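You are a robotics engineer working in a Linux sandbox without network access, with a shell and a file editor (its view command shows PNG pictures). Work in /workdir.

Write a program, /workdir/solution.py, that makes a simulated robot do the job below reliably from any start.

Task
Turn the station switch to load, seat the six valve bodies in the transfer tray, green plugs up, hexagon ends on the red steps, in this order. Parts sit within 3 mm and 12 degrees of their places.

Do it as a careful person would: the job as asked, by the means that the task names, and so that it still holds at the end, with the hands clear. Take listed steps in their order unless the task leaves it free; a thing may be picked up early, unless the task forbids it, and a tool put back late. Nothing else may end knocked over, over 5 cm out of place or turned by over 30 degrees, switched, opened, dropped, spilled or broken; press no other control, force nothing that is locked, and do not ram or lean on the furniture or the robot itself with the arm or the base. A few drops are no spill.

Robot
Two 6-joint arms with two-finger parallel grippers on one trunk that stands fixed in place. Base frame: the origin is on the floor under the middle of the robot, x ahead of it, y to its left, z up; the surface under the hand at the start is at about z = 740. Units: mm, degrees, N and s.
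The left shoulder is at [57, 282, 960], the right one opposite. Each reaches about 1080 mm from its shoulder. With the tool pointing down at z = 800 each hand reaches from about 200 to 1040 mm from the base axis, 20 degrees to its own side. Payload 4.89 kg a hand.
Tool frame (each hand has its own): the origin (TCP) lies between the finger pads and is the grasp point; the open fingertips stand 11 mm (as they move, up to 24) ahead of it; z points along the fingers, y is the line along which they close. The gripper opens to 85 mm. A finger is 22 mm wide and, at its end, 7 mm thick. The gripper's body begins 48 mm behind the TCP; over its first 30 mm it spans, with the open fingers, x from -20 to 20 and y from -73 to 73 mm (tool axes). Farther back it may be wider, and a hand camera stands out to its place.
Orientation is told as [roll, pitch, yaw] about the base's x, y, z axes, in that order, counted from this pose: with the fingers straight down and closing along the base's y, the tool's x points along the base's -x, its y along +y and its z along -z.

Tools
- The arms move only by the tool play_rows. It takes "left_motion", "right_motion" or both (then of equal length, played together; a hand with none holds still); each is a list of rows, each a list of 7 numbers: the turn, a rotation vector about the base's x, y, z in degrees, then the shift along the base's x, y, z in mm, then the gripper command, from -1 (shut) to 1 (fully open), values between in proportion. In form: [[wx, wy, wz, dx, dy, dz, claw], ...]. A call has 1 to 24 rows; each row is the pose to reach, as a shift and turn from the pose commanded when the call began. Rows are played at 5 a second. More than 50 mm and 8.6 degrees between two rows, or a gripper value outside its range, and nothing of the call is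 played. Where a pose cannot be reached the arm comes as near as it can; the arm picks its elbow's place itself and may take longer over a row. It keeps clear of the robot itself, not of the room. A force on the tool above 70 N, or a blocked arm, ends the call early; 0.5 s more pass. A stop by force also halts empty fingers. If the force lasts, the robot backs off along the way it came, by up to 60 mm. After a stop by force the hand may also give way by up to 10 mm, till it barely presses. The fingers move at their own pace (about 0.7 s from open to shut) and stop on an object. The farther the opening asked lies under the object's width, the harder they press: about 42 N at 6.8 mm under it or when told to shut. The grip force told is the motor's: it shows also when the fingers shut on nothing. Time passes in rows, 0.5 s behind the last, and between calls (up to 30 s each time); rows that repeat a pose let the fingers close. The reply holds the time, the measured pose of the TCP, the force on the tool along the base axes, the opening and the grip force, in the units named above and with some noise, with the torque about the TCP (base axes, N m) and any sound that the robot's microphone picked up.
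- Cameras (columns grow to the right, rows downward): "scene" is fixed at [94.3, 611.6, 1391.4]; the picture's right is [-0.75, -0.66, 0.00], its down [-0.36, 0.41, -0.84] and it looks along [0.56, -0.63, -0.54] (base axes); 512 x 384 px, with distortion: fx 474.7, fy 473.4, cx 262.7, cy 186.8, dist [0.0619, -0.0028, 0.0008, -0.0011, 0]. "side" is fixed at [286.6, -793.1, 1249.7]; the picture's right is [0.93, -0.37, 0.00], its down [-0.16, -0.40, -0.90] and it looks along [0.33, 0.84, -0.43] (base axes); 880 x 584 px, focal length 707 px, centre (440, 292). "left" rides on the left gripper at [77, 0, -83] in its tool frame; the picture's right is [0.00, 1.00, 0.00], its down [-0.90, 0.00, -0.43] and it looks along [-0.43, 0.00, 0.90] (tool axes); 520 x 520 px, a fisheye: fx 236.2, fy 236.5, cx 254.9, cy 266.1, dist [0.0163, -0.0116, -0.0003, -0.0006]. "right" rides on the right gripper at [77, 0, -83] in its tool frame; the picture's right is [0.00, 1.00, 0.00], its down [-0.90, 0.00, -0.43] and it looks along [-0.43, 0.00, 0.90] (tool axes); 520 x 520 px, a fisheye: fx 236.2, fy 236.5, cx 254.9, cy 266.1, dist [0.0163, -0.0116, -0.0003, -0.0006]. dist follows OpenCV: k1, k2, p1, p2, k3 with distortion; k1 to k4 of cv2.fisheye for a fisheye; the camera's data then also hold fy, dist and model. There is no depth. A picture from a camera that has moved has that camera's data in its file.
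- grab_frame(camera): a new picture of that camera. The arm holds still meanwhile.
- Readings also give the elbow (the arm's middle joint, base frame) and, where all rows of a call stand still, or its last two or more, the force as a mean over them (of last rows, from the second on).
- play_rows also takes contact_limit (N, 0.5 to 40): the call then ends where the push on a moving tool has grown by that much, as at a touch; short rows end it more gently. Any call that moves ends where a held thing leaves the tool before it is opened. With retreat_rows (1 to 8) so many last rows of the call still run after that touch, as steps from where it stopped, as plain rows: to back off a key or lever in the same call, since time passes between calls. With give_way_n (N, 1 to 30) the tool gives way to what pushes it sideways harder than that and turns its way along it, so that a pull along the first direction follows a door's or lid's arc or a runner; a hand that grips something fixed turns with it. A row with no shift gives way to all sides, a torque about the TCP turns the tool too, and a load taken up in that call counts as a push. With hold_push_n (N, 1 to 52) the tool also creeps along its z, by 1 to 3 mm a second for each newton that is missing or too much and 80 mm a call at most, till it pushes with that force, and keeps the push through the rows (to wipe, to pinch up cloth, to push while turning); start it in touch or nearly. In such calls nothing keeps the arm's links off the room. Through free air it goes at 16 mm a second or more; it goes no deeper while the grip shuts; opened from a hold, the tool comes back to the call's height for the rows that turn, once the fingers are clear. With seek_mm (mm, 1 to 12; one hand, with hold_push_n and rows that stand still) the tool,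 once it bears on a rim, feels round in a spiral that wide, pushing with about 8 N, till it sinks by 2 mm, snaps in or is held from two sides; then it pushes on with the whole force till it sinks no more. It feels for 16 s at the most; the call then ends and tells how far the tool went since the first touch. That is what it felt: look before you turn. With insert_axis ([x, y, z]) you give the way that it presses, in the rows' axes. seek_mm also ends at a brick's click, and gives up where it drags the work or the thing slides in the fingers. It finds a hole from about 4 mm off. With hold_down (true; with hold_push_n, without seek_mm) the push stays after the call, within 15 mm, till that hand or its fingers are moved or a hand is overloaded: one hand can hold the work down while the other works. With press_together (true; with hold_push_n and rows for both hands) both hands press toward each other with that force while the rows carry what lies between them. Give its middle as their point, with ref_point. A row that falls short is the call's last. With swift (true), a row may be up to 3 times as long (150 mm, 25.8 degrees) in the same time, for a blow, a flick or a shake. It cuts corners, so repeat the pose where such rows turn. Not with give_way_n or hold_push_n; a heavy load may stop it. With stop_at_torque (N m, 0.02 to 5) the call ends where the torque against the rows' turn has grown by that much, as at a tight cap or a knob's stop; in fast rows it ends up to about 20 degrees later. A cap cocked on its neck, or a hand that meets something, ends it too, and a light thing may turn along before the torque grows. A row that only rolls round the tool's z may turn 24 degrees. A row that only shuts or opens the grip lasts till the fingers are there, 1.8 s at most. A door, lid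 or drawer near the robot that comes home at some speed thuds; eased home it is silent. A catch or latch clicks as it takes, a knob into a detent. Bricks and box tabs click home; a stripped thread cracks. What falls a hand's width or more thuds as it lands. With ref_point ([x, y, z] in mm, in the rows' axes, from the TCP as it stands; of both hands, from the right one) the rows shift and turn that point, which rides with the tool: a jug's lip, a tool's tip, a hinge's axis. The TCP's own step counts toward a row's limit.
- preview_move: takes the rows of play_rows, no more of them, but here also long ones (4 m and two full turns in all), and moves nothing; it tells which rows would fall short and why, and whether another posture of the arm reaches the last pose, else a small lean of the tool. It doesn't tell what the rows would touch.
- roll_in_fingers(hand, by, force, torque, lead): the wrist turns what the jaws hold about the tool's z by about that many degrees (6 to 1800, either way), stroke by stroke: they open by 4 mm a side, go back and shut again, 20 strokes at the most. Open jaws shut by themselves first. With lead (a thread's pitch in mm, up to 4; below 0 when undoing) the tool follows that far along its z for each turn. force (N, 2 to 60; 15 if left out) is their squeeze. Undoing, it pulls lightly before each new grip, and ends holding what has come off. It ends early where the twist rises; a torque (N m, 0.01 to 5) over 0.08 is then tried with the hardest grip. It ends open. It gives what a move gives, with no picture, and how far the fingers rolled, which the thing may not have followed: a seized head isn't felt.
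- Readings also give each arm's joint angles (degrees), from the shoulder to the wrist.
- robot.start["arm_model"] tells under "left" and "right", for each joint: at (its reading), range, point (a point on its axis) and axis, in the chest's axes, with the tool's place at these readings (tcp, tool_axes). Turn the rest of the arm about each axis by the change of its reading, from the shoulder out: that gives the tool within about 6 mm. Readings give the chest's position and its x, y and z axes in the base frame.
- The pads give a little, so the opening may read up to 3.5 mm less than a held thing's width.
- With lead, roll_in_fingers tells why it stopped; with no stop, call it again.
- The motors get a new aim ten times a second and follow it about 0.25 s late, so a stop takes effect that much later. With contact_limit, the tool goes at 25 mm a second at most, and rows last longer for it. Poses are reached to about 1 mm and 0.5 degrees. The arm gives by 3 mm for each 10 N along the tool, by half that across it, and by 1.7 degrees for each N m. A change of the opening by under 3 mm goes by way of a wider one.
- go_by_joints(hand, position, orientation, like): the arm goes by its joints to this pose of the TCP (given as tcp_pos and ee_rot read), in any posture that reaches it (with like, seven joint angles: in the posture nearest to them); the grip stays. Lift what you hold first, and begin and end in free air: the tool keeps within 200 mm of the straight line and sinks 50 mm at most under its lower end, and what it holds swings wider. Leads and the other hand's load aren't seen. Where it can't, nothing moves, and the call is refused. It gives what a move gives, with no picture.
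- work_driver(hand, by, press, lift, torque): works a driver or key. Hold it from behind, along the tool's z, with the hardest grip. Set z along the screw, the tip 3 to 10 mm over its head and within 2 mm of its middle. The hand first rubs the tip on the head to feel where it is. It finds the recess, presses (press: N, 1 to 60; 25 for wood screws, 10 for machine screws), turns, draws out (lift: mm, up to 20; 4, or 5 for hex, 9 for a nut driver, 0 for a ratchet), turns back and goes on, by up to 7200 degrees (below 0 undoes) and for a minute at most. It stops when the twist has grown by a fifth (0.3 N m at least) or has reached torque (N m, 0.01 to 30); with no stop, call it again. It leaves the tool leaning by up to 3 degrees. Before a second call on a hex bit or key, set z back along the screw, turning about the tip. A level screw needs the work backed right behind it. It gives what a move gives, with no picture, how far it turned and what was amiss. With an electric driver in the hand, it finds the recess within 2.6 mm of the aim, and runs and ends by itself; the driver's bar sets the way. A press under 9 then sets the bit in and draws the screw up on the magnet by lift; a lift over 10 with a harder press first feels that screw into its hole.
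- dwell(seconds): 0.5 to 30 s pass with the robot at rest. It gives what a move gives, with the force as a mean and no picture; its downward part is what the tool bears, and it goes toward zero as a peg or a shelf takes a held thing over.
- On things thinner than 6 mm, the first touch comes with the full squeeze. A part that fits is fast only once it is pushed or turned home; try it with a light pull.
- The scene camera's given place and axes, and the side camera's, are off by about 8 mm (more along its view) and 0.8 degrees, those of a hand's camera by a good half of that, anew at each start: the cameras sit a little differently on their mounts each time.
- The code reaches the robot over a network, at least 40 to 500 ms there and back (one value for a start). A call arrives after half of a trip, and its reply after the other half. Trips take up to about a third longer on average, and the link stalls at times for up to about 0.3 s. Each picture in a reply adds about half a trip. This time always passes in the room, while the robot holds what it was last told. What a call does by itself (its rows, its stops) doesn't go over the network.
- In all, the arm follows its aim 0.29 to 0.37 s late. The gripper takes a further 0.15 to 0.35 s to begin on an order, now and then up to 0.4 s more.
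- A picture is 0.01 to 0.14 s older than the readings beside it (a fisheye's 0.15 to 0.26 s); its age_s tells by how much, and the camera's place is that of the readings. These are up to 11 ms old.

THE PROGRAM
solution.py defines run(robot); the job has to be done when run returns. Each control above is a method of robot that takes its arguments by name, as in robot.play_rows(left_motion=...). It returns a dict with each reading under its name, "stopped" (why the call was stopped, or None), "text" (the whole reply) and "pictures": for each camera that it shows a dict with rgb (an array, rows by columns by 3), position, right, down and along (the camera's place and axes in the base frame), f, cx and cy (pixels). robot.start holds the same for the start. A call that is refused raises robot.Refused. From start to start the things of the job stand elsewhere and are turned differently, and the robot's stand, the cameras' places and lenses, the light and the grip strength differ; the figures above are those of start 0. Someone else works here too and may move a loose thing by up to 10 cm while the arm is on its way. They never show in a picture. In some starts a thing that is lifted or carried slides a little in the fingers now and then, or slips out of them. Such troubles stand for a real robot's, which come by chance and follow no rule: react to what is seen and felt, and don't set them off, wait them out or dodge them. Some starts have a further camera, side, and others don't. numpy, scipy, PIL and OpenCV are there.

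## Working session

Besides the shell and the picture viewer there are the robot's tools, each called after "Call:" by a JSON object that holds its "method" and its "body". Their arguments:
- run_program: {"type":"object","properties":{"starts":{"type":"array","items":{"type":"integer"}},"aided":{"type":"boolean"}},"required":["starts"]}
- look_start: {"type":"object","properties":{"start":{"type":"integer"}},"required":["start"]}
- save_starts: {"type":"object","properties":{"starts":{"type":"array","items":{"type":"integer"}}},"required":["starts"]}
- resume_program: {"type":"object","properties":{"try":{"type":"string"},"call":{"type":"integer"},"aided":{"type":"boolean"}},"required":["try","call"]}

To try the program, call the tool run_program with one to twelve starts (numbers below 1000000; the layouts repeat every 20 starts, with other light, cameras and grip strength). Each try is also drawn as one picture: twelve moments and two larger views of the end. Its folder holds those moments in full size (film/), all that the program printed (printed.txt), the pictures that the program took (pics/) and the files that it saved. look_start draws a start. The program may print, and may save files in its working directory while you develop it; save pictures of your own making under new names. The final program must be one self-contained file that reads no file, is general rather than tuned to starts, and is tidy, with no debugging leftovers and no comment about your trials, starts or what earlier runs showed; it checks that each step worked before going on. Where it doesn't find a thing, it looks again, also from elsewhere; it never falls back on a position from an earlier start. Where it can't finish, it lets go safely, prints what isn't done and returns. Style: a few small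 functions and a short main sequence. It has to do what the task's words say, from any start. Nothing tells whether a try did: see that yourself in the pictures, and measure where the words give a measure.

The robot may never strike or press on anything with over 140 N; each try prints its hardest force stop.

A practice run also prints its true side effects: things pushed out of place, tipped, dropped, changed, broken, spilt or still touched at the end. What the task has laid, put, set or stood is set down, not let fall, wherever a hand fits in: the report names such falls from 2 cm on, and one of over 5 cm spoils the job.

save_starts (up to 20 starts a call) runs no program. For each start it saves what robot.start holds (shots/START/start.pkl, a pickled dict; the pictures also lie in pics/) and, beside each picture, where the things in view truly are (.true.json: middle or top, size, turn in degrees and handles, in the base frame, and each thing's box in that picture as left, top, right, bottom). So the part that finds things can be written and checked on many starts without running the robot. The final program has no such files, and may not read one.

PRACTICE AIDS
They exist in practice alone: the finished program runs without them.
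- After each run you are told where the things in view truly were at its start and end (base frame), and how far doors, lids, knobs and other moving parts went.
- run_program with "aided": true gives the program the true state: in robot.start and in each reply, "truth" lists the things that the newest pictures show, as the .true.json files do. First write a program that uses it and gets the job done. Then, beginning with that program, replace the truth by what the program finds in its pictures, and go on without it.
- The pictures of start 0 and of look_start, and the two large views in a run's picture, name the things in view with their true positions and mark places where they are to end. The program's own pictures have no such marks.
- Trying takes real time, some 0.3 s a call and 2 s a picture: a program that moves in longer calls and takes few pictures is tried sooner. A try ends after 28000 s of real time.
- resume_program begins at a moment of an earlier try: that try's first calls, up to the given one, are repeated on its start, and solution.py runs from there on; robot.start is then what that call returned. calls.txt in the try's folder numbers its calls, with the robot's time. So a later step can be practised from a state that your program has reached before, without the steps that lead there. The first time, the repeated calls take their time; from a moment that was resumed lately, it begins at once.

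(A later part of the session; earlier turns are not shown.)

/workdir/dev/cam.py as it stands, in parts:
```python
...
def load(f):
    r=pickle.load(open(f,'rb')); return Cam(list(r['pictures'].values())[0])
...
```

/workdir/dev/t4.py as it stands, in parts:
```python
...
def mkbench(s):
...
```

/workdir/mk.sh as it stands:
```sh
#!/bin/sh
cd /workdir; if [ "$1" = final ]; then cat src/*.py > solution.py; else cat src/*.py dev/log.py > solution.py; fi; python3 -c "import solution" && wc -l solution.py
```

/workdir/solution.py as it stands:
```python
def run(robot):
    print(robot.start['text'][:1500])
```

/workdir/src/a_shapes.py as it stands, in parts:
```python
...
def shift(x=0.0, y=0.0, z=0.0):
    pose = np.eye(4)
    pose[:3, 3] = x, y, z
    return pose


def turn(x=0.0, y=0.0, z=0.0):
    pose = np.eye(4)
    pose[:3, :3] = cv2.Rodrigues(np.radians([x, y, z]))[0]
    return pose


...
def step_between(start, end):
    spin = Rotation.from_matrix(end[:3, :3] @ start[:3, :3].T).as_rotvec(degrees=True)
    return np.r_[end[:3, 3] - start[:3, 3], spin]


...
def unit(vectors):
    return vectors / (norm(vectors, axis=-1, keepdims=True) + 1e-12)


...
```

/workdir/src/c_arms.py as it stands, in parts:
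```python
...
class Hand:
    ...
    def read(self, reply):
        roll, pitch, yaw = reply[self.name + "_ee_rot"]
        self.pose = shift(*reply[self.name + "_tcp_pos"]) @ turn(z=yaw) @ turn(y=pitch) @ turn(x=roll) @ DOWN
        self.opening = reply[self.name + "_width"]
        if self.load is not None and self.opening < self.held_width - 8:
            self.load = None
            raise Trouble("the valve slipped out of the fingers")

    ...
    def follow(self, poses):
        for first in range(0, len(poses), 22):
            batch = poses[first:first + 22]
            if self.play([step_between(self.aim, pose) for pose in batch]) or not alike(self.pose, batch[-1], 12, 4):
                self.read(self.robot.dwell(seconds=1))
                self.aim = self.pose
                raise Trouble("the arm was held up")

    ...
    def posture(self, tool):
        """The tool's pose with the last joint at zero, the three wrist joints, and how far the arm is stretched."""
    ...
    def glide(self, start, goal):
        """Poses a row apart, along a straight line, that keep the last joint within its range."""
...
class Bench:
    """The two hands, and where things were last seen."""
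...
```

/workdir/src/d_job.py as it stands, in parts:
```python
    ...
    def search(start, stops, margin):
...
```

```bash
cd /workdir && ./mk.sh final >/dev/null && cat dev/off.py dev/t4.py; grep -h -E "find_station|turn_switch|calibrate" runs/025_start1168/log.txt; grep -h HELDUP runs/02[3-6]*/log.txt | cut -c1-900
```

```text
import pickle,json,glob,time,sys,numpy as np,cv2
ns={}
import os
exec(compile(''.join(open(f).read() for f in sorted(glob.glob('/workdir/src/*.py'))),'sol','exec'),globals())
np.set_printoptions(precision=2,suppress=True,linewidth=170)
NOM=np.eye(4); NOM[:3,:3]=Rotation.from_matrix(np.array([[0,1,0],[-.9028,0,-.4301],[-.4301,0,.9028]]).T).as_matrix(); NOM[:3,3]=77,0,-83
class Stub: pass
def camT(P):
    T=np.eye(4); T[:3,:3]=Rotation.from_matrix(np.array([P['right'],P['down'],P['along']]).T).as_matrix(); T[:3,3]=P['position']; return T
def mkview(P,corr=np.zeros(6),opening=85):
    h=Stub(); h.pose=camT(P)@inv(NOM); h.mount=NOM@shift(*corr[:3])@turn(*corr[3:]); h.opening=opening
    return View(h,P)
def yaw(T): return np.degrees(np.arctan2(T[1,0],T[0,0]))
def wrap(a,p=360): return (a+p/2)%p-p/2
def things(s):
    th={}
    for f in glob.glob(f'/workdir/shots/{s}/pics/*.true.json'):
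        for t in json.load(open(f))['things']: th[(t['name'],tuple(t['centre']))]=t
    return list(th.values())
def draw(view,items,k=1):
    im=view.lens['rgb'].copy(); im[view.hidden]=im[view.hidden]//2+np.array([0,0,70],np.uint8)
    im=cv2.resize(im,None,fx=k,fy=k,interpolation=cv2.INTER_CUBIC)
    rays=view.rays_at((np.dstack(np.indices(im.shape[:2])[::-1])+.5)/k-.5).reshape(-1,3)
    for pose,parts,col in items:
        sel=np.nonzero(view.around(rays,pose[:3,3],max(norm(np.vstack(parts),axis=1))+5))[0]
        for p in parts:
            g=view.gap(rays[sel],pose,[p]); im.reshape(-1,3)[sel[abs(g)<.45/k]]=col
    return im
exec(open('dev/off.py').read())
class FakeRobot: pass
def mkbench(s):
    st=pickle.load(open(f'shots/{s}/start.pkl','rb')); th=things(s)
    r=FakeRobot(); r.start=st; b=Bench(r)
    lf=[t for t in th if 'leaflet' in t['name']]
    v=mkview(st['pictures']['right']); b.board=locate(v,BOARD,range(-30,31,3),0)
    tt=[t for t in th if 'tray' in t['name']][0]; sw=[t for t in th if 'switch' in t['name']][0]
    b.tray=shift(*tt['centre'][:2],740)@turn(z=tt['yaw']); b.box=shift(*sw['pivot'][:2],740)
    b.loose=[shift(*t['centre'][:2],761)@turn(z=t['yaw']) for t in th if 'valve' in t['name']]
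    return b
def simulate(b,look=False):
    o=''; t0=time.time()
    for h in b.hands: h.pose=h.aim=h.rest; h.load=None; h.follow=lambda path,h=h:h.__dict__.update(pose=path[-1],aim=path[-1]) if path else None; h.look=lambda:None; h.grip=lambda w,h=h:setattr(h,'opening',w)
    try:
        if look:
            h=b.left if b.loose[0][1,3]>200 else b.right
            for bearing,aside in ((0,80),(70,0),(0,-80)): b.look_at(h,b.loose[0],bearing,aside)
        for k in range(14):
            if not b.loose: break
            m=plan(b)
            if m is None: raise Trouble('no plan')
            h=m.hand
            room=working_room(h,m.valve,m.grasp,b.obstacles(m.valve))
            tilt=np.degrees(np.arccos(np.clip(-(m.valve@m.grasp.pose)[2,2],-1,1)))
            o+=f" |{h.name[0]}{m.grasp.width}/{tilt:.0f} r{room:.0f} {'S' if b.over_tray(m.target) else 'T'}"
            h.opening=opened(m.grasp.width); b.travel(h,ABOVE@m.valve@m.grasp.pose)
            b.loose=[v for v in b.loose if v is not m.valve]; b.seated=[v for v in b.seated if v is not m.valve]; h.load=inv(m.grasp.pose); h.opening=m.grasp.width
            b.travel(h,ABOVE@m.target@m.grasp.pose); h.load=None
            b.enter(m.target)
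        else: o+=' TROUBLE endless'
    except Trouble as e: o+=f' TROUBLE {e}'
    return o+f' {time.time()-t0:.0f}s'
if __name__=='__main__' and len(sys.argv)<2:
  for s in range(20): print(s,simulate(mkbench(s)).replace(' |r42/0 r14 S',' .'))
[8s c5 p1] find_station tray (727.7,35.0,740.0 y168.6 t0.0) box (737.6,278.2,740.0 y1.1 t0.0) board (897.1,-51.6,740.0 y-4.2 t0.0) cpu 1.5
[31s c17 p5] calibrate left mount [ 70.1   3.9 -79.6] tray (731.3,42.7,740.0 y168.7 t0.0) cpu 6.6
[62s c32 p7] turn_switch box (743.3,283.8,740.0 y0.1 t0.0) cpu 0.4
[91s c47 p11] calibrate right mount [ 76.9  -0.6 -85.6] tray (731.3,42.6,740.0 y168.3 t0.0) cpu 6.8
[440s c182 p41] HELDUP left [ 461.9 -160.5  883. ] miss [-3.5 47.7 13.2 -6.9 -0.2  3.4] 30 roll 81 stretch 606 time: 438.3 | left_tcp_pos: [461.9, -160.7, 882.9] | left_ee_rot: [13.1, 58.0, -135.5] | left_ft_force: [-0.3, -0.4, 1.3] | left_torque: [-0.03, 0.02, 0.01] | left_width: 56.0 | left_grip_force: 0.0 | left_joint angles: [61.3, 45.3, 0.0, 84.3, 129.0, 148.9, -81.2] | left_elbow: [199.1, 151.9, 1257.6] | left hand out of reach, approached as far as the arm can: row 7 (row 7: the arm would meet the other arm; short by 21.0 mm and 3.0 degrees) | right_tcp_pos: [421.1, -559.1, 1099.0] | right_ee_rot: [-0.2, -0.2, 0.1] | right_ft_force: [-0.3, -0.2, -0.7] | right_torque: [0.03, -0.01, 0.02] | right_width: 84.8 | right_grip_force: 0.0 | right_joint angles: [-41.3, -17.7, 0.0, 111.3, 93.9, 90.0, -41.4] | right_elbow: [-32.4, -328.6,
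[467s c192 p43] HELDUP left [ 474.6 -199.9  871.2] miss [ 9.2  8.3  1.4 -4.7 -0.7  2.4] 22 roll 81 stretch 648 time: 464.7 | left_tcp_pos: [474.6, -199.9, 871.2] | left_ee_rot: [10.6, 59.9, -138.6] | left_ft_force: [0.8, 0.8, -0.1] | left_torque: [-0.01, 0.0, 0.02] | left_width: 55.8 | left_grip_force: 0.0 | left_joint angles: [62.1, 51.1, 0.0, 75.2, 124.0, 150.4, -81.3] | left_elbow: [211.1, 123.2, 1226.0] | left hand out of reach, approached as far as the arm can: row 22 (row 22: the arm would meet the other arm; short by 12.0 mm and 5.0 degrees) | right_tcp_pos: [421.0, -559.2, 1098.9] | right_ee_rot: [-0.2, -0.2, 0.1] | right_ft_force: [0.6, -0.2, -1.1] | right_torque: [0.01, 0.03, -0.01] | right_width: 84.8 | right_grip_force: 0.0 | right_joint angles: [-41.4, -17.7, 0.0, 111.3, 93.9, 90.0, -41.4] | right_elbow: [-32.4, -328.6, 
[493s c202 p45] HELDUP left [ 474.9 -198.5  869.9] miss [ 9.5  9.7  0.1 -4.8 -0.6  2.7] 22 roll 81 stretch 647 time: 491.4 | left_tcp_pos: [474.7, -198.6, 869.7] | left_ee_rot: [10.7, 59.7, -138.1] | left_ft_force: [-0.4, 0.8, -0.2] | left_torque: [0.01, -0.04, -0.01] | left_width: 55.9 | left_grip_force: 0.2 | left_joint angles: [62.0, 51.1, 0.0, 75.2, 123.6, 150.3, -80.7] | left_elbow: [211.0, 122.9, 1227.4] | left hand out of reach, approached as far as the arm can: row 22 (row 22: the arm would meet the other arm; short by 14.0 mm and 6.0 degrees) | right_tcp_pos: [421.0, -559.3, 1098.8] | right_ee_rot: [-0.2, -0.2, 0.1] | right_ft_force: [-0.2, 0.3, -0.6] | right_torque: [-0.01, 0.01, -0.01] | right_width: 84.8 | right_grip_force: 0.1 | right_joint angles: [-41.4, -17.7, 0.0, 111.3, 93.9, 90.0, -41.4] | right_elbow: [-32.4, -328
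[519s c212 p47] HELDUP left [ 450.3 -210.2  869.6] miss [11.8 13.5  1.2  0.5  2.7 -0.9] 13 roll -93 stretch 649 time: 516.6 | left_tcp_pos: [450.7, -209.7, 869.6] | left_ee_rot: [1.2, -53.0, 27.8] | left_ft_force: [-0.5, 0.0, 0.5] | left_torque: [0.02, 0.01, -0.02] | left_width: 31.5 | left_grip_force: 0.1 | left_joint angles: [62.8, 49.0, 0.0, 74.9, 121.1, 143.0, 92.6] | left_elbow: [202.7, 130.0, 1240.2] | left hand out of reach, approached as far as the arm can: row 13 (row 13: the arm would meet the other arm; short by 17.0 mm and 3.0 degrees) | right_tcp_pos: [420.9, -559.3, 1098.8] | right_ee_rot: [-0.2, -0.2, 0.1] | right_ft_force: [0.2, -0.3, -0.1] | right_torque: [0.05, -0.01, 0.04] | right_width: 84.8 | right_grip_force: 0.2 | right_joint angles: [-41.3, -17.7, 0.0, 111.3, 93.9, 90.0, -41.4] | right_elbow: [-32.4, -328.6, 13
[545s c222 p49] HELDUP left [ 452.3 -212.9  868.9] miss [13.8 10.8  0.5 -5.4 -0.5  3.6] 21 roll 80 stretch 651 time: 542.9 | left_tcp_pos: [452.2, -213.0, 869.1] | left_ee_rot: [9.6, 52.4, -138.9] | left_ft_force: [-0.7, -0.2, 0.0] | left_torque: [-0.05, 0.0, 0.0] | left_width: 31.2 | left_grip_force: 0.1 | left_joint angles: [62.8, 49.3, 0.0, 74.4, 121.4, 143.0, -79.7] | left_elbow: [201.6, 130.3, 1236.7] | left hand out of reach, approached as far as the arm can: row 21 (row 21: the arm would meet the other arm; short by 18.0 mm and 6.0 degrees) | right_tcp_pos: [421.0, -559.3, 1098.8] | right_ee_rot: [-0.2, -0.2, 0.1] | right_ft_force: [0.6, 0.5, 0.7] | right_torque: [0.0, 0.0, 0.01] | right_width: 84.8 | right_grip_force: 0.0 | right_joint angles: [-41.4, -17.7, 0.0, 111.3, 93.9, 90.0, -41.4] | right_elbow: [-32.4, -328.6, 1365.3
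[572s c232 p51] HELDUP left [ 474.7 -198.3  871.6] miss [ 9.3  9.9  1.8 -5.  -0.7  2.8] 22 roll 81 stretch 647 time: 570.0 | left_tcp_pos: [474.6, -198.4, 871.7] | left_ee_rot: [11.1, 59.7, -137.7] | left_ft_force: [-0.8, 0.6, -0.2] | left_torque: [-0.02, 0.04, 0.0] | left_width: 55.5 | left_grip_force: 0.2 | left_joint angles: [62.0, 50.9, 0.0, 75.2, 123.5, 150.3, -80.5] | left_elbow: [208.3, 127.1, 1229.1] | left hand out of reach, approached as far as the arm can: row 22 (row 22: the arm would meet the other arm; short by 13.0 mm and 6.0 degrees) | right_tcp_pos: [421.0, -559.3, 1098.8] | right_ee_rot: [-0.2, -0.2, 0.1] | right_ft_force: [-0.2, -0.7, 0.4] | right_torque: [0.0, -0.01, 0.02] | right_width: 84.8 | right_grip_force: 0.0 | right_joint angles: [-41.3, -17.7, 0.0, 111.3, 93.9, 90.0, -41.4] | right_elbow: [-32.4, -328.6, 
[597s c242 p53] HELDUP left [ 450.8 -210.9  871. ] miss [12.3 12.8  2.6  0.5  2.7 -1.1] 13 roll -92 stretch 650 time: 595.4 | left_tcp_pos: [450.7, -211.1, 871.1] | left_ee_rot: [1.3, -53.0, 27.7] | left_ft_force: [0.4, 0.2, 1.0] | left_torque: [-0.01, -0.04, 0.02] | left_width: 31.2 | left_grip_force: 0.0 | left_joint angles: [62.8, 49.1, 0.0, 74.6, 120.8, 143.0, 92.6] | left_elbow: [198.9, 127.6, 1240.0] | left hand out of reach, approached as far as the arm can: row 13 (row 13: the arm would meet the other arm; short by 18.0 mm and 3.0 degrees) | right_tcp_pos: [420.9, -559.3, 1098.8] | right_ee_rot: [-0.2, -0.2, 0.1] | right_ft_force: [0.5, -0.6, 0.2] | right_torque: [0.02, -0.01, 0.02] | right_width: 84.8 | right_grip_force: 0.1 | right_joint angles: [-41.4, -17.7, 0.0, 111.3, 93.9, 90.0, -41.5] | right_elbow: [-32.4, -328.6, 136
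[623s c252 p55] HELDUP left [ 452.1 -211.5  869.9] miss [13.6 12.2  1.5 -4.9 -0.5  3.4] 21 roll 80 stretch 650 time: 621.0 | left_tcp_pos: [452.1, -211.5, 870.0] | left_ee_rot: [8.9, 52.6, -139.7] | left_ft_force: [0.3, -0.5, -0.1] | left_torque: [0.0, 0.0, 0.0] | left_width: 31.1 | left_grip_force: 0.1 | left_joint angles: [62.8, 49.2, 0.0, 74.6, 121.2, 143.1, -80.0] | left_elbow: [199.7, 131.4, 1240.0] | left hand out of reach, approached as far as the arm can: row 21 (row 21: the arm would meet the other arm; short by 17.0 mm and 6.0 degrees) | right_tcp_pos: [421.0, -559.3, 1098.8] | right_ee_rot: [-0.2, -0.2, 0.1] | right_ft_force: [-0.6, 0.1, 0.3] | right_torque: [-0.02, 0.01, 0.03] | right_width: 84.8 | right_grip_force: 0.0 | right_joint angles: [-41.4, -17.7, 0.0, 111.3, 93.9, 90.0, -41.4] | right_elbow: [-32.4, -328.6, 1365
[650s c262 p57] HELDUP left [ 474.2 -199.2  869.5] miss [ 8.8  9.  -0.3 -5.7 -0.9  2.8] 22 roll 80 stretch 646 time: 648.3 | left_tcp_pos: [474.2, -199.2, 869.6] | left_ee_rot: [12.5, 59.3, -136.5] | left_ft_force: [0.0, -0.6, 0.7] | left_torque: [0.0, 0.02, -0.01] | left_width: 56.0 | left_grip_force: 0.1 | left_joint angles: [62.1, 51.0, 0.0, 75.5, 124.6, 150.1, -80.4] | left_elbow: [210.8, 124.3, 1229.0] | left hand out of reach, approached as far as the arm can: row 22 (row 22: the arm would meet the other arm; short by 14.0 mm and 6.0 degrees) | right_tcp_pos: [421.0, -559.3, 1098.8] | right_ee_rot: [-0.2, -0.2, 0.1] | right_ft_force: [0.5, -0.1, -0.2] | right_torque: [0.02, 0.0, 0.0] | right_width: 84.8 | right_grip_force: 0.1 | right_joint angles: [-41.3, -17.7, 0.0, 111.3, 93.9, 90.0, -41.4] | right_elbow: [-32.4, -328.6, 136
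[676s c272 p59] HELDUP left [ 452.3 -210.8  869. ] miss [13.8 12.9  0.6  0.5  2.8 -1.2] 13 roll -92 stretch 649 time: 674.4 | left_tcp_pos: [452.2, -210.9, 869.2] | left_ee_rot: [1.4, -53.0, 27.5] | left_ft_force: [0.7, -0.2, -0.5] | left_torque: [0.01, 0.02, 0.0] | left_width: 31.2 | left_grip_force: 0.0 | left_joint angles: [62.7, 49.2, 0.0, 74.6, 121.2, 143.0, 92.2] | left_elbow: [199.5, 129.3, 1238.1] | left hand out of reach, approached as far as the arm can: row 13 (row 13: the arm would meet the other arm; short by 18.0 mm and 3.0 degrees) | right_tcp_pos: [420.9, -559.3, 1098.8] | right_ee_rot: [-0.2, -0.2, 0.1] | right_ft_force: [0.7, 0.3, -0.5] | right_torque: [-0.02, -0.01, 0.0] | right_width: 84.8 | right_grip_force: 0.1 | right_joint angles: [-41.4, -17.7, 0.0, 111.3, 93.9, 90.0, -41.4] | right_elbow: [-32.4, -328.6, 1365
[703s c282 p61] HELDUP left [ 451.6 -210.5  869.6] miss [13.1 13.2  1.2 -4.9 -0.4  3.3] 21 roll 80 stretch 649 time: 700.6 | left_tcp_pos: [451.6, -210.5, 869.5] | left_ee_rot: [8.8, 52.6, -139.8] | left_ft_force: [-0.1, -0.1, -0.2] | left_torque: [-0.01, 0.0, 0.0] | left_width: 31.5 | left_grip_force: 0.1 | left_joint angles: [62.8, 49.1, 0.0, 74.8, 121.4, 143.0, -80.2] | left_elbow: [200.6, 134.0, 1239.4] | left hand out of reach, approached as far as the arm can: row 21 (row 21: the arm would meet the other arm; short by 17.0 mm and 6.0 degrees) | right_tcp_pos: [421.0, -559.3, 1098.8] | right_ee_rot: [-0.2, -0.2, 0.1] | right_ft_force: [-0.2, -0.2, 0.4] | right_torque: [-0.02, -0.04, 0.0] | right_width: 84.8 | right_grip_force: 0.0 | right_joint angles: [-41.4, -17.7, 0.0, 111.3, 93.9, 90.0, -41.4] | right_elbow: [-32.4, -328.6, 
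[730s c292 p63] HELDUP left [ 474.2 -198.8  871. ] miss [ 8.8  9.4  1.2 -5.  -0.7  2.3] 22 roll 81 stretch 646 time: 728.0 | left_tcp_pos: [474.1, -198.8, 871.1] | left_ee_rot: [11.0, 59.7, -138.3] | left_ft_force: [0.4, 0.1, 0.3] | left_torque: [0.0, 0.02, 0.0] | left_width: 56.5 | left_grip_force: 0.0 | left_joint angles: [62.1, 50.9, 0.0, 75.6, 124.5, 150.3, -81.3] | left_elbow: [207.8, 124.3, 1229.1] | left hand out of reach, approached as far as the arm can: row 22 (row 22: the arm would meet the other arm; short by 14.0 mm and 6.0 degrees) | right_tcp_pos: [421.0, -559.3, 1098.8] | right_ee_rot: [-0.2, -0.2, 0.1] | right_ft_force: [-0.1, 0.3, 0.5] | right_torque: [0.02, 0.01, -0.02] | right_width: 84.8 | right_grip_force: 0.1 | right_joint angles: [-41.4, -17.7, 0.0, 111.3, 93.9, 90.0, -41.4] | right_elbow: [-32.4, -328.6, 1365
[755s c302 p65] HELDUP left [ 451.7 -211.6  870.5] miss [13.2 12.1  2.1  0.3  2.3 -1. ] 13 roll -93 stretch 650 time: 752.8 | left_tcp_pos: [451.5, -211.8, 870.8] | left_ee_rot: [0.5, -53.2, 28.4] | left_ft_force: [0.0, 0.1, 0.5] | left_torque: [0.03, -0.03, 0.04] | left_width: 30.6 | left_grip_force: 0.1 | left_joint angles: [62.8, 49.1, 0.0, 74.7, 121.3, 143.2, 92.7] | left_elbow: [197.0, 128.9, 1238.9] | left hand out of reach, approached as far as the arm can: row 13 (row 13: the arm would meet the other arm; short by 15.0 mm and 3.0 degrees) | right_tcp_pos: [420.8, -559.4, 1098.9] | right_ee_rot: [-0.2, -0.2, 0.1] | right_ft_force: [0.3, -0.6, -0.1] | right_torque: [-0.01, 0.04, -0.03] | right_width: 84.8 | right_grip_force: 0.0 | right_joint angles: [-41.4, -17.7, 0.0, 111.3, 93.9, 90.0, -41.5] | right_elbow: [-32.4, -328.6, 13
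[780s c312 p67] HELDUP left [ 450.  -211.7  870.4] miss [11.5 12.   2.  -5.9 -0.4  4. ] 21 roll 79 stretch 650 time: 778.4 | left_tcp_pos: [449.9, -211.7, 870.3] | left_ee_rot: [10.0, 52.0, -138.1] | left_ft_force: [-0.1, 0.3, -0.4] | left_torque: [0.02, 0.0, -0.03] | left_width: 31.6 | left_grip_force: 0.1 | left_joint angles: [62.8, 49.0, 0.0, 74.7, 121.1, 142.6, -78.9] | left_elbow: [200.6, 132.0, 1238.3] | left hand out of reach, approached as far as the arm can: row 21 (row 21: the arm would meet the other arm; short by 19.0 mm and 7.0 degrees) | right_tcp_pos: [421.0, -559.3, 1098.8] | right_ee_rot: [-0.2, -0.2, 0.1] | right_ft_force: [-0.2, 0.2, 0.5] | right_torque: [-0.02, -0.01, 0.01] | right_width: 84.8 | right_grip_force: 0.0 | right_joint angles: [-41.4, -17.7, 0.0, 111.3, 93.9, 90.0, -41.4] | right_elbow: [-32.4, -328.6,
< truncated lines 82-98 >
....0] | left_width: 31.9 | left_grip_force: 0.1 | left_joint angles: [62.8, 49.2, 0.0, 74.7, 121.5, 143.2, 92.4] | left_elbow: [201.1, 131.5, 1236.8] | left hand out of reach, approached as far as the arm can: row 13 (row 13: the arm would meet the other arm; short by 17.0 mm and 3.0 degrees) | right_tcp_pos: [420.8, -559.5, 1098.8] | right_ee_rot: [-0.2, -0.2, 0.1] | right_ft_force: [-0.3, -0.9, -0.7] | right_torque: [-0.03, 0.01, -0.01] | right_width: 84.8 | right_grip_force: 0.0 | right_joint angles: [-41.4, -17.7, 0.0, 111.3, 93.9, 90.0, -41.5] | right_elbow: [-32.4, -328.6, 
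[1262s c492 p103] HELDUP left [ 451.5 -213.4  868.5] miss [13.  10.3  0.1 -5.4 -0.5  3.5] 21 roll 80 stretch 651 time: 1259.6 | left_tcp_pos: [451.5, -213.5, 868.5] | left_ee_rot: [9.6, 52.4, -139.1] | left_ft_force: [-0.7, -0.3, 0.3] | left_torque: [-0.01, -0.05, 0.01] | left_width: 31.1 | left_grip_force: 0.1 | left_joint angles: [62.8, 49.4, 0.0, 74.5, 121.6, 143.0, -79.8] | left_elbow: [202.5, 129.8, 1235.8] | left hand out of reach, approached as far as the arm can: row 21 (row 21: the arm would meet the other arm; short by 18.0 mm and 6.0 degrees) | right_tcp_pos: [420.9, -559.3, 1098.8] | right_ee_rot: [-0.2, -0.2, 0.1] | right_ft_force: [0.5, 0.4, 0.0] | right_torque: [0.01, 0.03, -0.03] | right_width: 84.8 | right_grip_force: 0.0 | right_joint angles: [-41.4, -17.7, 0.0, 111.3, 93.9, 90.0, -41.4] | right_elbow: [-32.4, -328.6,
[1289s c502 p105] HELDUP left [ 475.  -198.4  869.5] miss [ 9.6  9.8 -0.3 -5.  -0.6  2.8] 22 roll 81 stretch 647 time: 1287.3 | left_tcp_pos: [474.9, -198.4, 869.5] | left_ee_rot: [11.0, 59.5, -137.7] | left_ft_force: [-0.4, 0.4, -0.5] | left_torque: [0.03, 0.03, 0.01] | left_width: 56.0 | left_grip_force: 0.0 | left_joint angles: [62.0, 51.1, 0.0, 75.3, 123.7, 150.1, -80.5] | left_elbow: [212.3, 125.3, 1226.6] | left hand out of reach, approached as far as the arm can: row 22 (row 22: the arm would meet the other arm; short by 13.0 mm and 6.0 degrees) | right_tcp_pos: [420.9, -559.3, 1098.8] | right_ee_rot: [-0.2, -0.2, 0.1] | right_ft_force: [-0.1, -0.4, -0.3] | right_torque: [0.03, 0.0, 0.01] | right_width: 84.8 | right_grip_force: 0.1 | right_joint angles: [-41.4, -17.7, 0.0, 111.3, 93.9, 90.0, -41.4] | right_elbow: [-32.4, -328.6,
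[1316s c512 p107] HELDUP left [ 449.4 -213.4  870.1] miss [10.9 10.3  1.7  0.4  2.6 -1.1] 13 roll -93 stretch 651 time: 1313.8 | left_tcp_pos: [449.3, -213.6, 870.3] | left_ee_rot: [1.0, -53.0, 28.0] | left_ft_force: [-0.3, -0.1, 0.4] | left_torque: [-0.04, 0.0, -0.01] | left_width: 30.6 | left_grip_force: 0.0 | left_joint angles: [63.0, 49.3, 0.0, 74.2, 120.6, 143.0, 92.9] | left_elbow: [197.6, 131.2, 1237.8] | left hand out of reach, approached as far as the arm can: row 13 (row 13: the arm would meet the other arm; short by 17.0 mm and 3.0 degrees) | right_tcp_pos: [420.8, -559.4, 1098.8] | right_ee_rot: [-0.2, -0.2, 0.1] | right_ft_force: [0.8, -0.9, -0.4] | right_torque: [0.0, -0.01, -0.02] | right_width: 84.8 | right_grip_force: 0.1 | right_joint angles: [-41.4, -17.7, 0.0, 111.3, 93.9, 90.0, -41.5] | right_elbow: [-32.4, -328.6, 
[1343s c522 p109] HELDUP left [ 451.2 -211.4  869.6] miss [12.7 12.3  1.2 -5.5 -0.9  3.4] 21 roll 80 stretch 648 time: 1340.8 | left_tcp_pos: [451.1, -211.5, 869.6] | left_ee_rot: [10.1, 52.5, -138.7] | left_ft_force: [-0.7, 1.0, 0.0] | left_torque: [0.01, -0.03, -0.02] | left_width: 31.2 | left_grip_force: 0.0 | left_joint angles: [62.8, 49.1, 0.0, 75.1, 122.1, 143.2, -79.9] | left_elbow: [199.1, 132.8, 1235.7] | left hand out of reach, approached as far as the arm can: row 21 (row 21: the arm would meet the other arm; short by 18.0 mm and 6.0 degrees) | right_tcp_pos: [421.0, -559.3, 1098.8] | right_ee_rot: [-0.2, -0.2, 0.1] | right_ft_force: [0.0, -0.2, 0.2] | right_torque: [-0.01, 0.0, 0.03] | right_width: 84.8 | right_grip_force: 0.1 | right_joint angles: [-41.4, -17.7, 0.0, 111.3, 93.9, 90.0, -41.4] | right_elbow: [-32.4, -328.6,
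[1370s c532 p111] HELDUP left [ 474.4 -200.4  870.3] miss [ 9.   7.8  0.5 -5.1 -0.7  3. ] 22 roll 80 stretch 649 time: 1368.4 | left_tcp_pos: [474.4, -200.4, 870.5] | left_ee_rot: [11.3, 59.7, -137.4] | left_ft_force: [-0.4, 0.5, -0.3] | left_torque: [0.02, 0.0, -0.01] | left_width: 56.6 | left_grip_force: 0.0 | left_joint angles: [62.1, 51.2, 0.0, 74.8, 123.0, 150.3, -80.0] | left_elbow: [208.9, 125.4, 1226.1] | left hand out of reach, approached as far as the arm can: row 22 (row 22: the arm would meet the other arm; short by 14.0 mm and 6.0 degrees) | right_tcp_pos: [420.9, -559.3, 1098.8] | right_ee_rot: [-0.2, -0.2, 0.1] | right_ft_force: [-0.2, -0.2, 0.0] | right_torque: [-0.04, 0.02, -0.04] | right_width: 84.8 | right_grip_force: 0.1 | right_joint angles: [-41.4, -17.7, 0.0, 111.3, 93.9, 90.0, -41.4] | right_elbow: [-32.4, -328.
[1397s c542 p113] HELDUP left [ 451.  -209.9  869.3] miss [12.5 13.8  0.9  0.2  3.1 -1.4] 13 roll -92 stretch 647 time: 1394.6 | left_tcp_pos: [451.6, -209.0, 869.4] | left_ee_rot: [1.1, -52.6, 27.6] | left_ft_force: [0.1, -0.5, -0.6] | left_torque: [0.02, 0.01, -0.03] | left_width: 31.2 | left_grip_force: 0.0 | left_joint angles: [62.6, 48.8, 0.0, 75.4, 122.1, 142.6, 91.7] | left_elbow: [202.6, 132.8, 1239.2] | left hand out of reach, approached as far as the arm can: row 13 (row 13: the arm would meet the other arm; short by 20.0 mm and 3.0 degrees) | right_tcp_pos: [421.0, -559.3, 1098.8] | right_ee_rot: [-0.2, -0.2, 0.1] | right_ft_force: [0.3, 0.3, -0.4] | right_torque: [0.02, 0.0, 0.01] | right_width: 84.8 | right_grip_force: 0.0 | right_joint angles: [-41.4, -17.7, 0.0, 111.3, 93.9, 90.0, -41.4] | right_elbow: [-32.4, -328.6, 136
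[1424s c552 p115] HELDUP left [ 452.3 -208.7  867.4] miss [13.8 15.  -1.  -5.9 -0.7  3.5] 21 roll 80 stretch 645 time: 1421.8 | left_tcp_pos: [452.3, -208.7, 867.4] | left_ee_rot: [10.4, 52.2, -138.3] | left_ft_force: [-0.2, 0.1, 0.2] | left_torque: [0.0, 0.0, 0.0] | left_width: 31.3 | left_grip_force: 0.0 | left_joint angles: [62.6, 49.0, 0.0, 75.6, 122.9, 142.9, -80.0] | left_elbow: [199.8, 129.6, 1239.7] | left hand out of reach, approached as far as the arm can: row 21 (row 21: the arm would meet the other arm; short by 19.0 mm and 7.0 degrees) | right_tcp_pos: [420.9, -559.3, 1098.8] | right_ee_rot: [-0.2, -0.2, 0.1] | right_ft_force: [0.1, -0.1, 0.2] | right_torque: [0.01, 0.0, 0.01] | right_width: 84.8 | right_grip_force: 0.1 | right_joint angles: [-41.4, -17.7, 0.0, 111.3, 93.9, 90.0, -41.5] | right_elbow: [-32.4, -328.6, 1365.
[1451s c562 p117] HELDUP left [ 473.8 -198.9  871.6] miss [ 8.4  9.3  1.8 -4.7 -0.7  2.5] 22 roll 81 stretch 647 time: 1449.5 | left_tcp_pos: [473.7, -199.0, 871.6] | left_ee_rot: [10.6, 59.8, -138.5] | left_ft_force: [0.2, 0.2, 0.5] | left_torque: [-0.03, -0.01, 0.0] | left_width: 56.8 | left_grip_force: 0.1 | left_joint angles: [62.1, 51.0, 0.0, 75.3, 123.7, 150.3, -81.0] | left_elbow: [211.7, 127.1, 1227.2] | left hand out of reach, approached as far as the arm can: row 22 (row 22: the arm would meet the other arm; short by 13.0 mm and 5.0 degrees) | right_tcp_pos: [421.0, -559.4, 1098.8] | right_ee_rot: [-0.2, -0.2, 0.1] | right_ft_force: [-0.1, -0.8, 0.1] | right_torque: [0.02, 0.0, -0.03] | right_width: 84.8 | right_grip_force: 0.1 | right_joint angles: [-41.4, -17.7, 0.0, 111.3, 93.9, 90.0, -41.4] | right_elbow: [-32.4, -328.6, 
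[1478s c572 p119] HELDUP left [ 451.5 -211.1  869.3] miss [13.  12.6  0.9  0.5  2.6 -1.2] 13 roll -92 stretch 649 time: 1476.2 | left_tcp_pos: [451.4, -211.0, 869.3] | left_ee_rot: [1.1, -53.1, 27.7] | left_ft_force: [-0.6, -0.2, 0.8] | left_torque: [0.02, -0.01, 0.0] | left_width: 31.7 | left_grip_force: 0.1 | left_joint angles: [62.8, 49.2, 0.0, 74.8, 121.5, 143.1, 92.3] | left_elbow: [200.9, 131.4, 1239.4] | left hand out of reach, approached as far as the arm can: row 13 (row 13: the arm would meet the other arm; short by 18.0 mm and 3.0 degrees) | right_tcp_pos: [420.9, -559.3, 1098.8] | right_ee_rot: [-0.2, -0.2, 0.1] | right_ft_force: [0.1, -0.2, -0.4] | right_torque: [0.01, 0.01, 0.0] | right_width: 84.8 | right_grip_force: 0.1 | right_joint angles: [-41.3, -17.7, 0.0, 111.3, 93.9, 90.0, -41.4] | right_elbow: [-32.4, -328.6, 136
[1505s c582 p121] HELDUP left [ 451.5 -210.9  869. ] miss [13.  12.8  0.6 -5.6 -0.6  3.4] 21 roll 80 stretch 648 time: 1502.7 | left_tcp_pos: [451.4, -210.9, 868.9] | left_ee_rot: [9.8, 52.3, -138.9] | left_ft_force: [0.3, -0.1, 0.0] | left_torque: [-0.01, 0.0, 0.0] | left_width: 31.6 | left_grip_force: 0.0 | left_joint angles: [62.7, 49.1, 0.0, 75.1, 122.1, 142.9, -79.9] | left_elbow: [200.4, 129.2, 1241.2] | left hand out of reach, approached as far as the arm can: row 21 (row 21: the arm would meet the other arm; short by 18.0 mm and 6.0 degrees) | right_tcp_pos: [420.9, -559.4, 1098.8] | right_ee_rot: [-0.2, -0.2, 0.1] | right_ft_force: [0.0, 0.5, 0.9] | right_torque: [-0.02, 0.01, -0.05] | right_width: 84.8 | right_grip_force: 0.1 | right_joint angles: [-41.4, -17.7, 0.0, 111.3, 93.9, 90.0, -41.5] | right_elbow: [-32.4, -328.6, 13
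[1533s c592 p123] HELDUP left [ 474.6 -199.4  870.4] miss [ 9.2  8.8  0.6 -4.7 -0.6  2.5] 22 roll 81 stretch 647 time: 1531.0 | left_tcp_pos: [474.3, -199.7, 870.6] | left_ee_rot: [10.5, 59.8, -138.6] | left_ft_force: [0.5, 0.9, -0.2] | left_torque: [-0.04, 0.02, -0.01] | left_width: 56.0 | left_grip_force: 0.1 | left_joint angles: [62.1, 51.1, 0.0, 75.2, 123.9, 150.3, -81.2] | left_elbow: [210.6, 120.4, 1224.5] | left hand out of reach, approached as far as the arm can: row 22 (row 22: the arm would meet the other arm; short by 13.0 mm and 5.0 degrees) | right_tcp_pos: [421.0, -559.3, 1098.8] | right_ee_rot: [-0.2, -0.2, 0.1] | right_ft_force: [-0.9, 0.4, 0.9] | right_torque: [-0.01, 0.0, -0.04] | right_width: 84.8 | right_grip_force: 0.0 | right_joint angles: [-41.4, -17.7, 0.0, 111.3, 93.9, 90.0, -41.4] | right_elbow: [-32.4, -328.6
[1560s c602 p125] HELDUP left [ 451.3 -210.5  867.9] miss [12.8 13.2 -0.5  0.4  2.6 -1.3] 13 roll -92 stretch 648 time: 1557.7 | left_tcp_pos: [451.2, -210.5, 868.2] | left_ee_rot: [1.0, -53.1, 27.7] | left_ft_force: [-0.3, -0.8, 0.7] | left_torque: [0.0, 0.0, 0.01] | left_width: 30.7 | left_grip_force: 0.1 | left_joint angles: [62.8, 49.2, 0.0, 75.0, 121.8, 143.1, 92.2] | left_elbow: [199.7, 130.3, 1239.6] | left hand out of reach, approached as far as the arm can: row 13 (row 13: the arm would meet the other arm; short by 18.0 mm and 3.0 degrees) | right_tcp_pos: [420.8, -559.4, 1098.8] | right_ee_rot: [-0.2, -0.2, 0.1] | right_ft_force: [-0.2, 0.4, -0.1] | right_torque: [-0.01, 0.0, 0.0] | right_width: 84.8 | right_grip_force: 0.1 | right_joint angles: [-41.4, -17.7, 0.0, 111.3, 93.9, 90.0, -41.5] | right_elbow: [-32.4, -328.6, 1365.
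[1587s c612 p127] HELDUP left [ 451.3 -210.1  870.1] miss [12.8 13.6  1.7 -5.7 -0.6  3.9] 21 roll 79 stretch 648 time: 1584.5 | left_tcp_pos: [451.3, -210.2, 870.1] | left_ee_rot: [10.0, 52.2, -138.4] | left_ft_force: [0.5, -0.2, 0.0] | left_torque: [0.01, -0.01, -0.01] | left_width: 30.9 | left_grip_force: 0.1 | left_joint angles: [62.7, 48.9, 0.0, 75.0, 121.6, 142.9, -79.4] | left_elbow: [199.4, 129.1, 1239.5] | left hand out of reach, approached as far as the arm can: row 21 (row 21: the arm would meet the other arm; short by 18.0 mm and 6.0 degrees) | right_tcp_pos: [421.0, -559.3, 1098.8] | right_ee_rot: [-0.2, -0.2, 0.1] | right_ft_force: [-0.3, -0.6, 0.3] | right_torque: [0.01, -0.01, 0.0] | right_width: 84.8 | right_grip_force: 0.0 | right_joint angles: [-41.4, -17.7, 0.0, 111.3, 93.9, 90.0, -41.4] | right_elbow: [-32.4, -328.6
[1614s c622 p129] HELDUP left [ 475.5 -199.9  870.5] miss [10.1  8.3  0.7 -4.6 -0.7  2.3] 22 roll 82 stretch 647 time: 1612.5 | left_tcp_pos: [475.5, -199.9, 870.6] | left_ee_rot: [10.5, 60.0, -138.8] | left_ft_force: [0.3, -0.3, 0.1] | left_torque: [0.03, 0.0, 0.01] | left_width: 55.7 | left_grip_force: 0.1 | left_joint angles: [62.1, 51.2, 0.0, 75.2, 124.2, 150.5, -81.5] | left_elbow: [210.9, 124.5, 1229.0] | left hand out of reach, approached as far as the arm can: row 22 (row 22: the arm would meet the other arm; short by 13.0 mm and 5.0 degrees) | right_tcp_pos: [420.9, -559.3, 1098.8] | right_ee_rot: [-0.2, -0.2, 0.1] | right_ft_force: [0.8, -0.2, -0.2] | right_torque: [-0.01, 0.01, -0.02] | right_width: 84.8 | right_grip_force: 0.0 | right_joint angles: [-41.4, -17.7, 0.0, 111.3, 93.9, 90.0, -41.4] | right_elbow: [-32.4, -328.6,
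[1641s c632 p131] HELDUP left [ 451.  -210.5  868.6] miss [12.5 13.2  0.2  0.6  2.7 -1.1] 13 roll -92 stretch 649 time: 1638.9 | left_tcp_pos: [450.9, -210.6, 868.7] | left_ee_rot: [1.3, -53.1, 27.5] | left_ft_force: [0.7, 0.5, 0.2] | left_torque: [0.0, -0.02, 0.02] | left_width: 31.4 | left_grip_force: 0.1 | left_joint angles: [62.8, 49.1, 0.0, 74.9, 121.4, 143.0, 92.3] | left_elbow: [200.0, 132.2, 1240.0] | left hand out of reach, approached as far as the arm can: row 13 (row 13: the arm would meet the other arm; short by 19.0 mm and 3.0 degrees) | right_tcp_pos: [420.9, -559.4, 1098.8] | right_ee_rot: [-0.2, -0.2, 0.1] | right_ft_force: [0.2, 0.7, -0.4] | right_torque: [0.01, -0.03, 0.0] | right_width: 84.8 | right_grip_force: 0.1 | right_joint angles: [-41.4, -17.7, 0.0, 111.3, 93.9, 90.0, -41.4] | right_elbow: [-32.4, -328.6, 1365.
[436s c209 p45] HELDUP right [ 700.  -436.3  853.4] miss [ 2.6 -3.6  2.3  3.3 -3.9 -2.1] 18 roll -96 stretch 518 time: 434.4 | left_tcp_pos: [420.4, 560.6, 1101.0] | left_ee_rot: [0.1, -0.2, 0.0] | left_ft_force: [0.5, 0.6, 1.0] | left_torque: [0.02, -0.02, 0.02] | left_width: 84.7 | left_grip_force: 0.0 | left_joint angles: [-41.6, -17.7, 0.0, 111.0, 93.4, 90.0, -41.6] | left_elbow: [-32.3, 328.1, 1362.8] | right_tcp_pos: [700.0, -436.1, 853.2] | right_ee_rot: [-9.0, 61.2, 90.3] | right_ft_force: [-0.8, -0.3, 0.2] | right_torque: [0.05, 0.0, -0.05] | right_width: 62.1 | right_grip_force: 0.1 | right_joint angles: [5.6, 43.0, 0.0, 101.4, 153.6, 151.2, -95.5] | right_elbow: [348.7, -385.9, 1271.2] | right hand out of reach, approached as far as the arm can: row 18 (row 18: the arm would meet the robot's body; short by 5.0 mm and 5.0 deg
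```

```bash
cd /workdir && cat > dev/scan.py <<'EOF'

import pickle
def run(robot):
    bench = Bench(robot); out = []
    for hand in bench.hands:
        other = bench.left if hand is bench.right else bench.right
        other.follow(other.glide(other.aim, other.rest))
        hand.follow(hand.glide(hand.aim, shift(620, 200 * hand.side, 1000) @ DOWN))
        places = ((620, 200), (450, 350), (600, -80)) if hand is bench.right else ((620, 200),)
        for (x, y), az, roll in itertools.product(places, range(0, 360, 24), (-160, -90, -40, 0, 40, 90, 160)):
            poses = []
            for tilt in range(26, 74, 2):
                p = shift(x, y * hand.side, 830) @ turn(z=az) @ turn(y=-tilt) @ DOWN
                poses.append(hand.posture(p).neutral @ turn(z=roll))
            rows = [[float(v) for v in (*s[3:], *s[:3], 1)] for s in (step_between(hand.aim, p) for p in poses)]
            try: r = robot.preview_move(**{hand.name + '_motion': rows}); t = r['text']
            except robot.Refused as e: t = 'REFUSED ' + str(e); r = {}
            out.append((hand.name, x, y, az, roll, poses, t, {k: v for k, v in r.items() if k != 'text'}))
    pickle.dump(out, open('scan.pkl', 'wb'))
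    print(out[0][6:], len(out))
EOF
cat src/*.py dev/scan.py > solution.py
```

```text
(no output)
```

Call:
{"method": "run_program", "body": {"starts": [2], "aided": true}}

```text
start 2: the program ran to its end; ended at 187 s after 424 calls; force stops 0; side effects: none; picture: runs/031_start2/film.png
truly, at the start (base frame, mm): station switch middle [788.0, 385.0, 806.0], turned to -40.0 degrees (shut -40.0, open 40.0); transfer tray middle [623.0, 244.0, 751.0], turned 138.0 degrees; plugged valve body middle [780.0, -148.0, 769.0], turned -55.0 degrees; plugged valve body middle [703.0, 4.0, 769.0], turned -4.0 degrees; plugged valve body middle [680.0, -122.0, 769.0], turned -149.0 degrees; plugged valve body middle [620.0, -282.0, 769.0], turned 15.0 degrees; plugged valve body middle [874.0, -230.0, 769.0], turned 139.0 degrees; plugged valve body middle [922.0, -84.0, 769.0], turned -75.0 degrees
truly, at the end (base frame, mm): station switch middle [788.0, 385.0, 806.0], turned to -40.0 degrees (shut -40.0, open 40.0); transfer tray middle [623.0, 244.0, 751.0], turned 138.0 degrees; plugged valve body middle [780.0, -148.0, 769.0], turned -55.0 degrees; plugged valve body middle [703.0, 4.0, 769.0], turned -4.0 degrees; plugged valve body middle [680.0, -122.0, 769.0], turned -149.0 degrees; plugged valve body middle [620.0, -282.0, 769.0], turned 15.0 degrees; plugged valve body middle [874.0, -230.0, 769.0], turned 139.0 degrees; plugged valve body middle [922.0, -84.0, 769.0], turned -75.0 degrees
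truly, parts that move: station switch turns from -40 (shut) to 40 (open) degrees: -40 at the start, -40 to -40 on the way, -40 at the end
('every row is in reach', {'stopped': None, 'every row is in reach': '', 'truth': [{'name': 'station switch', 'centre': [788.0, 385.0, 806.0], 'handles': [[783.0, 385.0, 813.0]], 'moves': 'turns', 'axis': [0.53, 0.0, -0.85], 'pivot': [794.0, 385.0, 796.0], 'now': -40.0, 'shut_open': [-40.0, 40.0]}, {'name': 'transfer tray', 'centre': [623.0, 244.0, 751.0], 'size': [244.0, 160.0, 22.0], 'yaw': 138.0, 'tilt': 0, 'foot_top_z': [740.0, 762.0]}, {'name': 'plugged valve body', 'centre': [780.0, -148.0, 769.0], 'size': [54.0, 43.0, 59.0], 'yaw': -55.0, 'tilt': 0, 'foot_top_z': [740.0, 799.0]}, {'name': 'plugged valve body', 'centre': [703.0, 4.0, 769.0], 'size': [54.0, 43.0, 59.0], 'yaw': -4.0, 'tilt': 0, 'foot_top_z': [740.0, 799.0]}, {'name': 'plugged valve body', 'centre': [680.0, -122.0, 769.0], 'size': [54.0, 43.0, 59.0], 'yaw': -149.0, 'tilt': 0, 'foot_top_z': [740.0, 799.0]}, {'name': 'plugged valve body', 'centre': [620.0, -282.0, 769.0], 'size': [54.0, 43.0, 59.0], 'yaw': 15.0, 'tilt': 0, 'foot_top_z': [740.0, 799.0]}, {'name': 'plugged valve body', 'centre': [874.0, -230.0, 769.0], 'size': [54.0, 43.0, 59.0], 'yaw': 139.0, 'tilt': 0, 'foot_top_z': [740.0, 799.0]}, {'name': 'plugged valve body', 'centre': [922.0, -84.0, 769.0], 'size': [54.0, 43.0, 59.0], 'yaw': -75.0, 'tilt': 0, 'foot_top_z': [740.0, 799.0]}], 'pictures': {}}) 420
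```

```bash
cd /workdir && ./mk.sh final >/dev/null; cat > dev/t34.py <<'EOF'
exec(open('dev/t4.py').read().split("if __name__")[0])
import re,collections
b=mkbench(2); S=pickle.load(open('runs/031_start2/scan.pkl','rb'))
print([s[6][:400] for s in S if 'every' not in s[6]][0])
tab=collections.defaultdict(list)
for name,x,y,az,roll,poses,t,_ in S:
    h=b.left if name=='left' else b.right
    if 'every' in t: continue
    m=re.search(r'row (\d+): ([^;]*);',t)
    if not m: print(t[:200]); continue
    p=poses[int(m[1])-1]; P=h.posture(p)
    across=unit(P.wrist[2]-P.wrist[1]); q5=90+np.degrees(np.arcsin(across@p[:3,2]))
    tab[(name,x,az)].append(f"{roll}:t{24+2*int(m[1])} q5={q5:.0f} s{P.stretch:.0f} {m[2][-12:]}")
for k,v in tab.items(): print(k,' | '.join(v)[:230])
EOF
python3 dev/t34.py
```

```text
right hand would fall short: row 15, 16, 17, 18, 19, 20, 21, 22, 23, 24 (row 15: joint 6 at its end (1 is at the shoulder); short by 1.0 mm and 18.0 degrees; another posture of the arm reaches the last pose)
('right', 620, 96) 160:t54 q5=39 s475 he shoulder)
('right', 620, 120) 160:t52 q5=51 s570 he shoulder)
('right', 620, 144) 160:t64 q5=61 s682 he shoulder)
('right', 620, 216) -160:t44 q5=105 s688 he shoulder)
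('right', 620, 240) -160:t30 q5=110 s607 he shoulder)
('right', 620, 264) -160:t26 q5=114 s555 he shoulder)
('right', 620, 288) -160:t30 q5=120 s512 he shoulder) | -90:t66 q5=154 s548 robot's body | 40:t60 q5=148 s539 robot's body | 90:t66 q5=154 s548 robot's body
('right', 620, 312) -90:t68 q5=155 s467 robot's body | 40:t66 q5=153 s464 robot's body | 90:t68 q5=155 s467 robot's body
('right', 450, 0) -160:t36 q5=81 s138 robot's body | -90:t36 q5=81 s138 robot's body | -40:t36 q5=81 s138 robot's body | 0:t36 q5=81 s138 robot's body | 40:t36 q5=81 s138 robot's body | 90:t36 q5=81 s138 robot's body | 160:t36 q5=81 s138 robot's bo
('right', 450, 24) -160:t36 q5=62 s134 robot's body | -90:t36 q5=62 s134 robot's body | -40:t36 q5=62 s134 robot's body | 0:t36 q5=62 s134 robot's body | 40:t36 q5=62 s134 robot's body | 90:t36 q5=62 s134 robot's body | 160:t30 q5=68 s159 he shoulde
('right', 450, 48) -160:t50 q5=40 s142 robot's body | -90:t50 q5=40 s142 robot's body | -40:t50 q5=40 s142 robot's body | 0:t50 q5=40 s142 robot's body | 40:t50 q5=40 s142 robot's body | 90:t50 q5=40 s142 robot's body | 160:t26 q5=65 s204 he shoulde
('right', 450, 72) 160:t26 q5=64 s251 he shoulder)
('right', 450, 96) 160:t26 q5=68 s304 he shoulder)
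('right', 450, 120) 160:t26 q5=74 s351 he shoulder)
('right', 450, 144) 160:t36 q5=79 s423 he shoulder)
('right', 450, 216) -160:t62 q5=116 s532 he shoulder)
('right', 450, 240) -160:t46 q5=123 s435 he shoulder)
('right', 450, 264) -160:t44 q5=131 s364 he shoulder) | 40:t72 q5=148 s434 robot's body
('right', 450, 288) -160:t56 q5=146 s297 he shoulder) | -90:t64 q5=154 s304 robot's body | 40:t60 q5=150 s301 robot's body | 90:t64 q5=154 s304 robot's body
('right', 450, 312) -160:t72 q5=153 s272 robot's body | 0:t72 q5=153 s272 robot's body | 40:t70 q5=152 s264 robot's body
('right', 450, 336) -160:t62 q5=117 s188 robot's body | -90:t62 q5=117 s188 robot's body | -40:t62 q5=117 s188 robot's body | 0:t62 q5=117 s188 robot's body | 40:t62 q5=117 s188 robot's body | 90:t62 q5=117 s188 robot's body | 160:t62 q5=117 s188 rob
('right', 600, 0) -160:t26 q5=105 s557 he shoulder)
('right', 600, 24) -160:t26 q5=94 s534 he shoulder)
('right', 600, 48) -160:t26 q5=82 s527 he shoulder)
('right', 600, 72) -160:t26 q5=72 s539 he shoulder)
('right', 600, 96) -160:t26 q5=65 s570 he shoulder)
('right', 600, 120) -160:t26 q5=64 s614 he shoulder)
('right', 600, 144) -160:t26 q5=67 s663 he shoulder)
('right', 600, 168) -160:t26 q5=74 s707 he shoulder) | -90:t68 q5=59 s832 he shoulder) | -40:t68 q5=59 s832 he shoulder) | 0:t68 q5=59 s832 he shoulder) | 40:t68 q5=59 s832 he shoulder) | 90:t68 q5=59 s832 he shoulder) | 160:t68 q5=59 s832 he shoulde
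('right', 600, 192) -160:t26 q5=82 s738 he shoulder) | -90:t50 q5=78 s830 he shoulder) | -40:t50 q5=78 s830 he shoulder) | 0:t50 q5=78 s830 he shoulder) | 40:t50 q5=78 s830 he shoulder) | 90:t50 q5=78 s830 he shoulder) | 160:t50 q5=78 s830 he shoulde
('right', 600, 216) -160:t26 q5=91 s752 he shoulder) | -90:t46 q5=92 s836 he shoulder) | -40:t46 q5=92 s836 he shoulder) | 0:t46 q5=92 s836 he shoulder) | 40:t46 q5=92 s836 he shoulder) | 90:t46 q5=92 s836 he shoulder) | 160:t46 q5=92 s836 he shoulde
('right', 600, 240) -160:t26 q5=100 s746 he shoulder) | -90:t48 q5=106 s836 he shoulder) | -40:t48 q5=106 s836 he shoulder) | 0:t48 q5=106 s836 he shoulder) | 40:t48 q5=106 s836 he shoulder) | 90:t48 q5=106 s836 he shoulder) | 160:t48 q5=106 s836 he 
('right', 600, 264) -160:t26 q5=108 s723 he shoulder) | -90:t58 q5=124 s830 he shoulder) | -40:t58 q5=124 s830 he shoulder) | 0:t58 q5=124 s830 he shoulder) | 40:t58 q5=124 s830 he shoulder) | 90:t58 q5=124 s830 he shoulder) | 160:t58 q5=124 s830 he 
('right', 600, 288) -160:t26 q5=114 s684 he shoulder)
('right', 600, 312) -160:t26 q5=116 s638 he shoulder) | -90:t66 q5=155 s663 robot's body | 40:t60 q5=149 s658 robot's body | 90:t66 q5=155 s663 robot's body
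('right', 600, 336) -160:t26 q5=113 s594 he shoulder) | -90:t70 q5=154 s597 robot's body | 40:t66 q5=151 s589 robot's body | 90:t70 q5=154 s597 robot's body
('left', 620, 48) -90:t68 q5=155 s467 robot's body | -40:t66 q5=153 s464 robot's body | 90:t68 q5=155 s467 robot's body
('left', 620, 72) -90:t66 q5=154 s548 robot's body | -40:t60 q5=148 s540 robot's body | 90:t66 q5=154 s548 robot's body | 160:t30 q5=120 s513 he shoulder)
('left', 620, 96) 160:t26 q5=114 s556 he shoulder)
('left', 620, 120) 160:t30 q5=110 s607 he shoulder)
('left', 620, 144) 160:t44 q5=105 s688 he shoulder)
('left', 620, 216) -160:t64 q5=61 s682 he shoulder)
('left', 620, 240) -160:t52 q5=51 s570 he shoulder)
('left', 620, 264) -160:t54 q5=39 s475 he shoulder)
```

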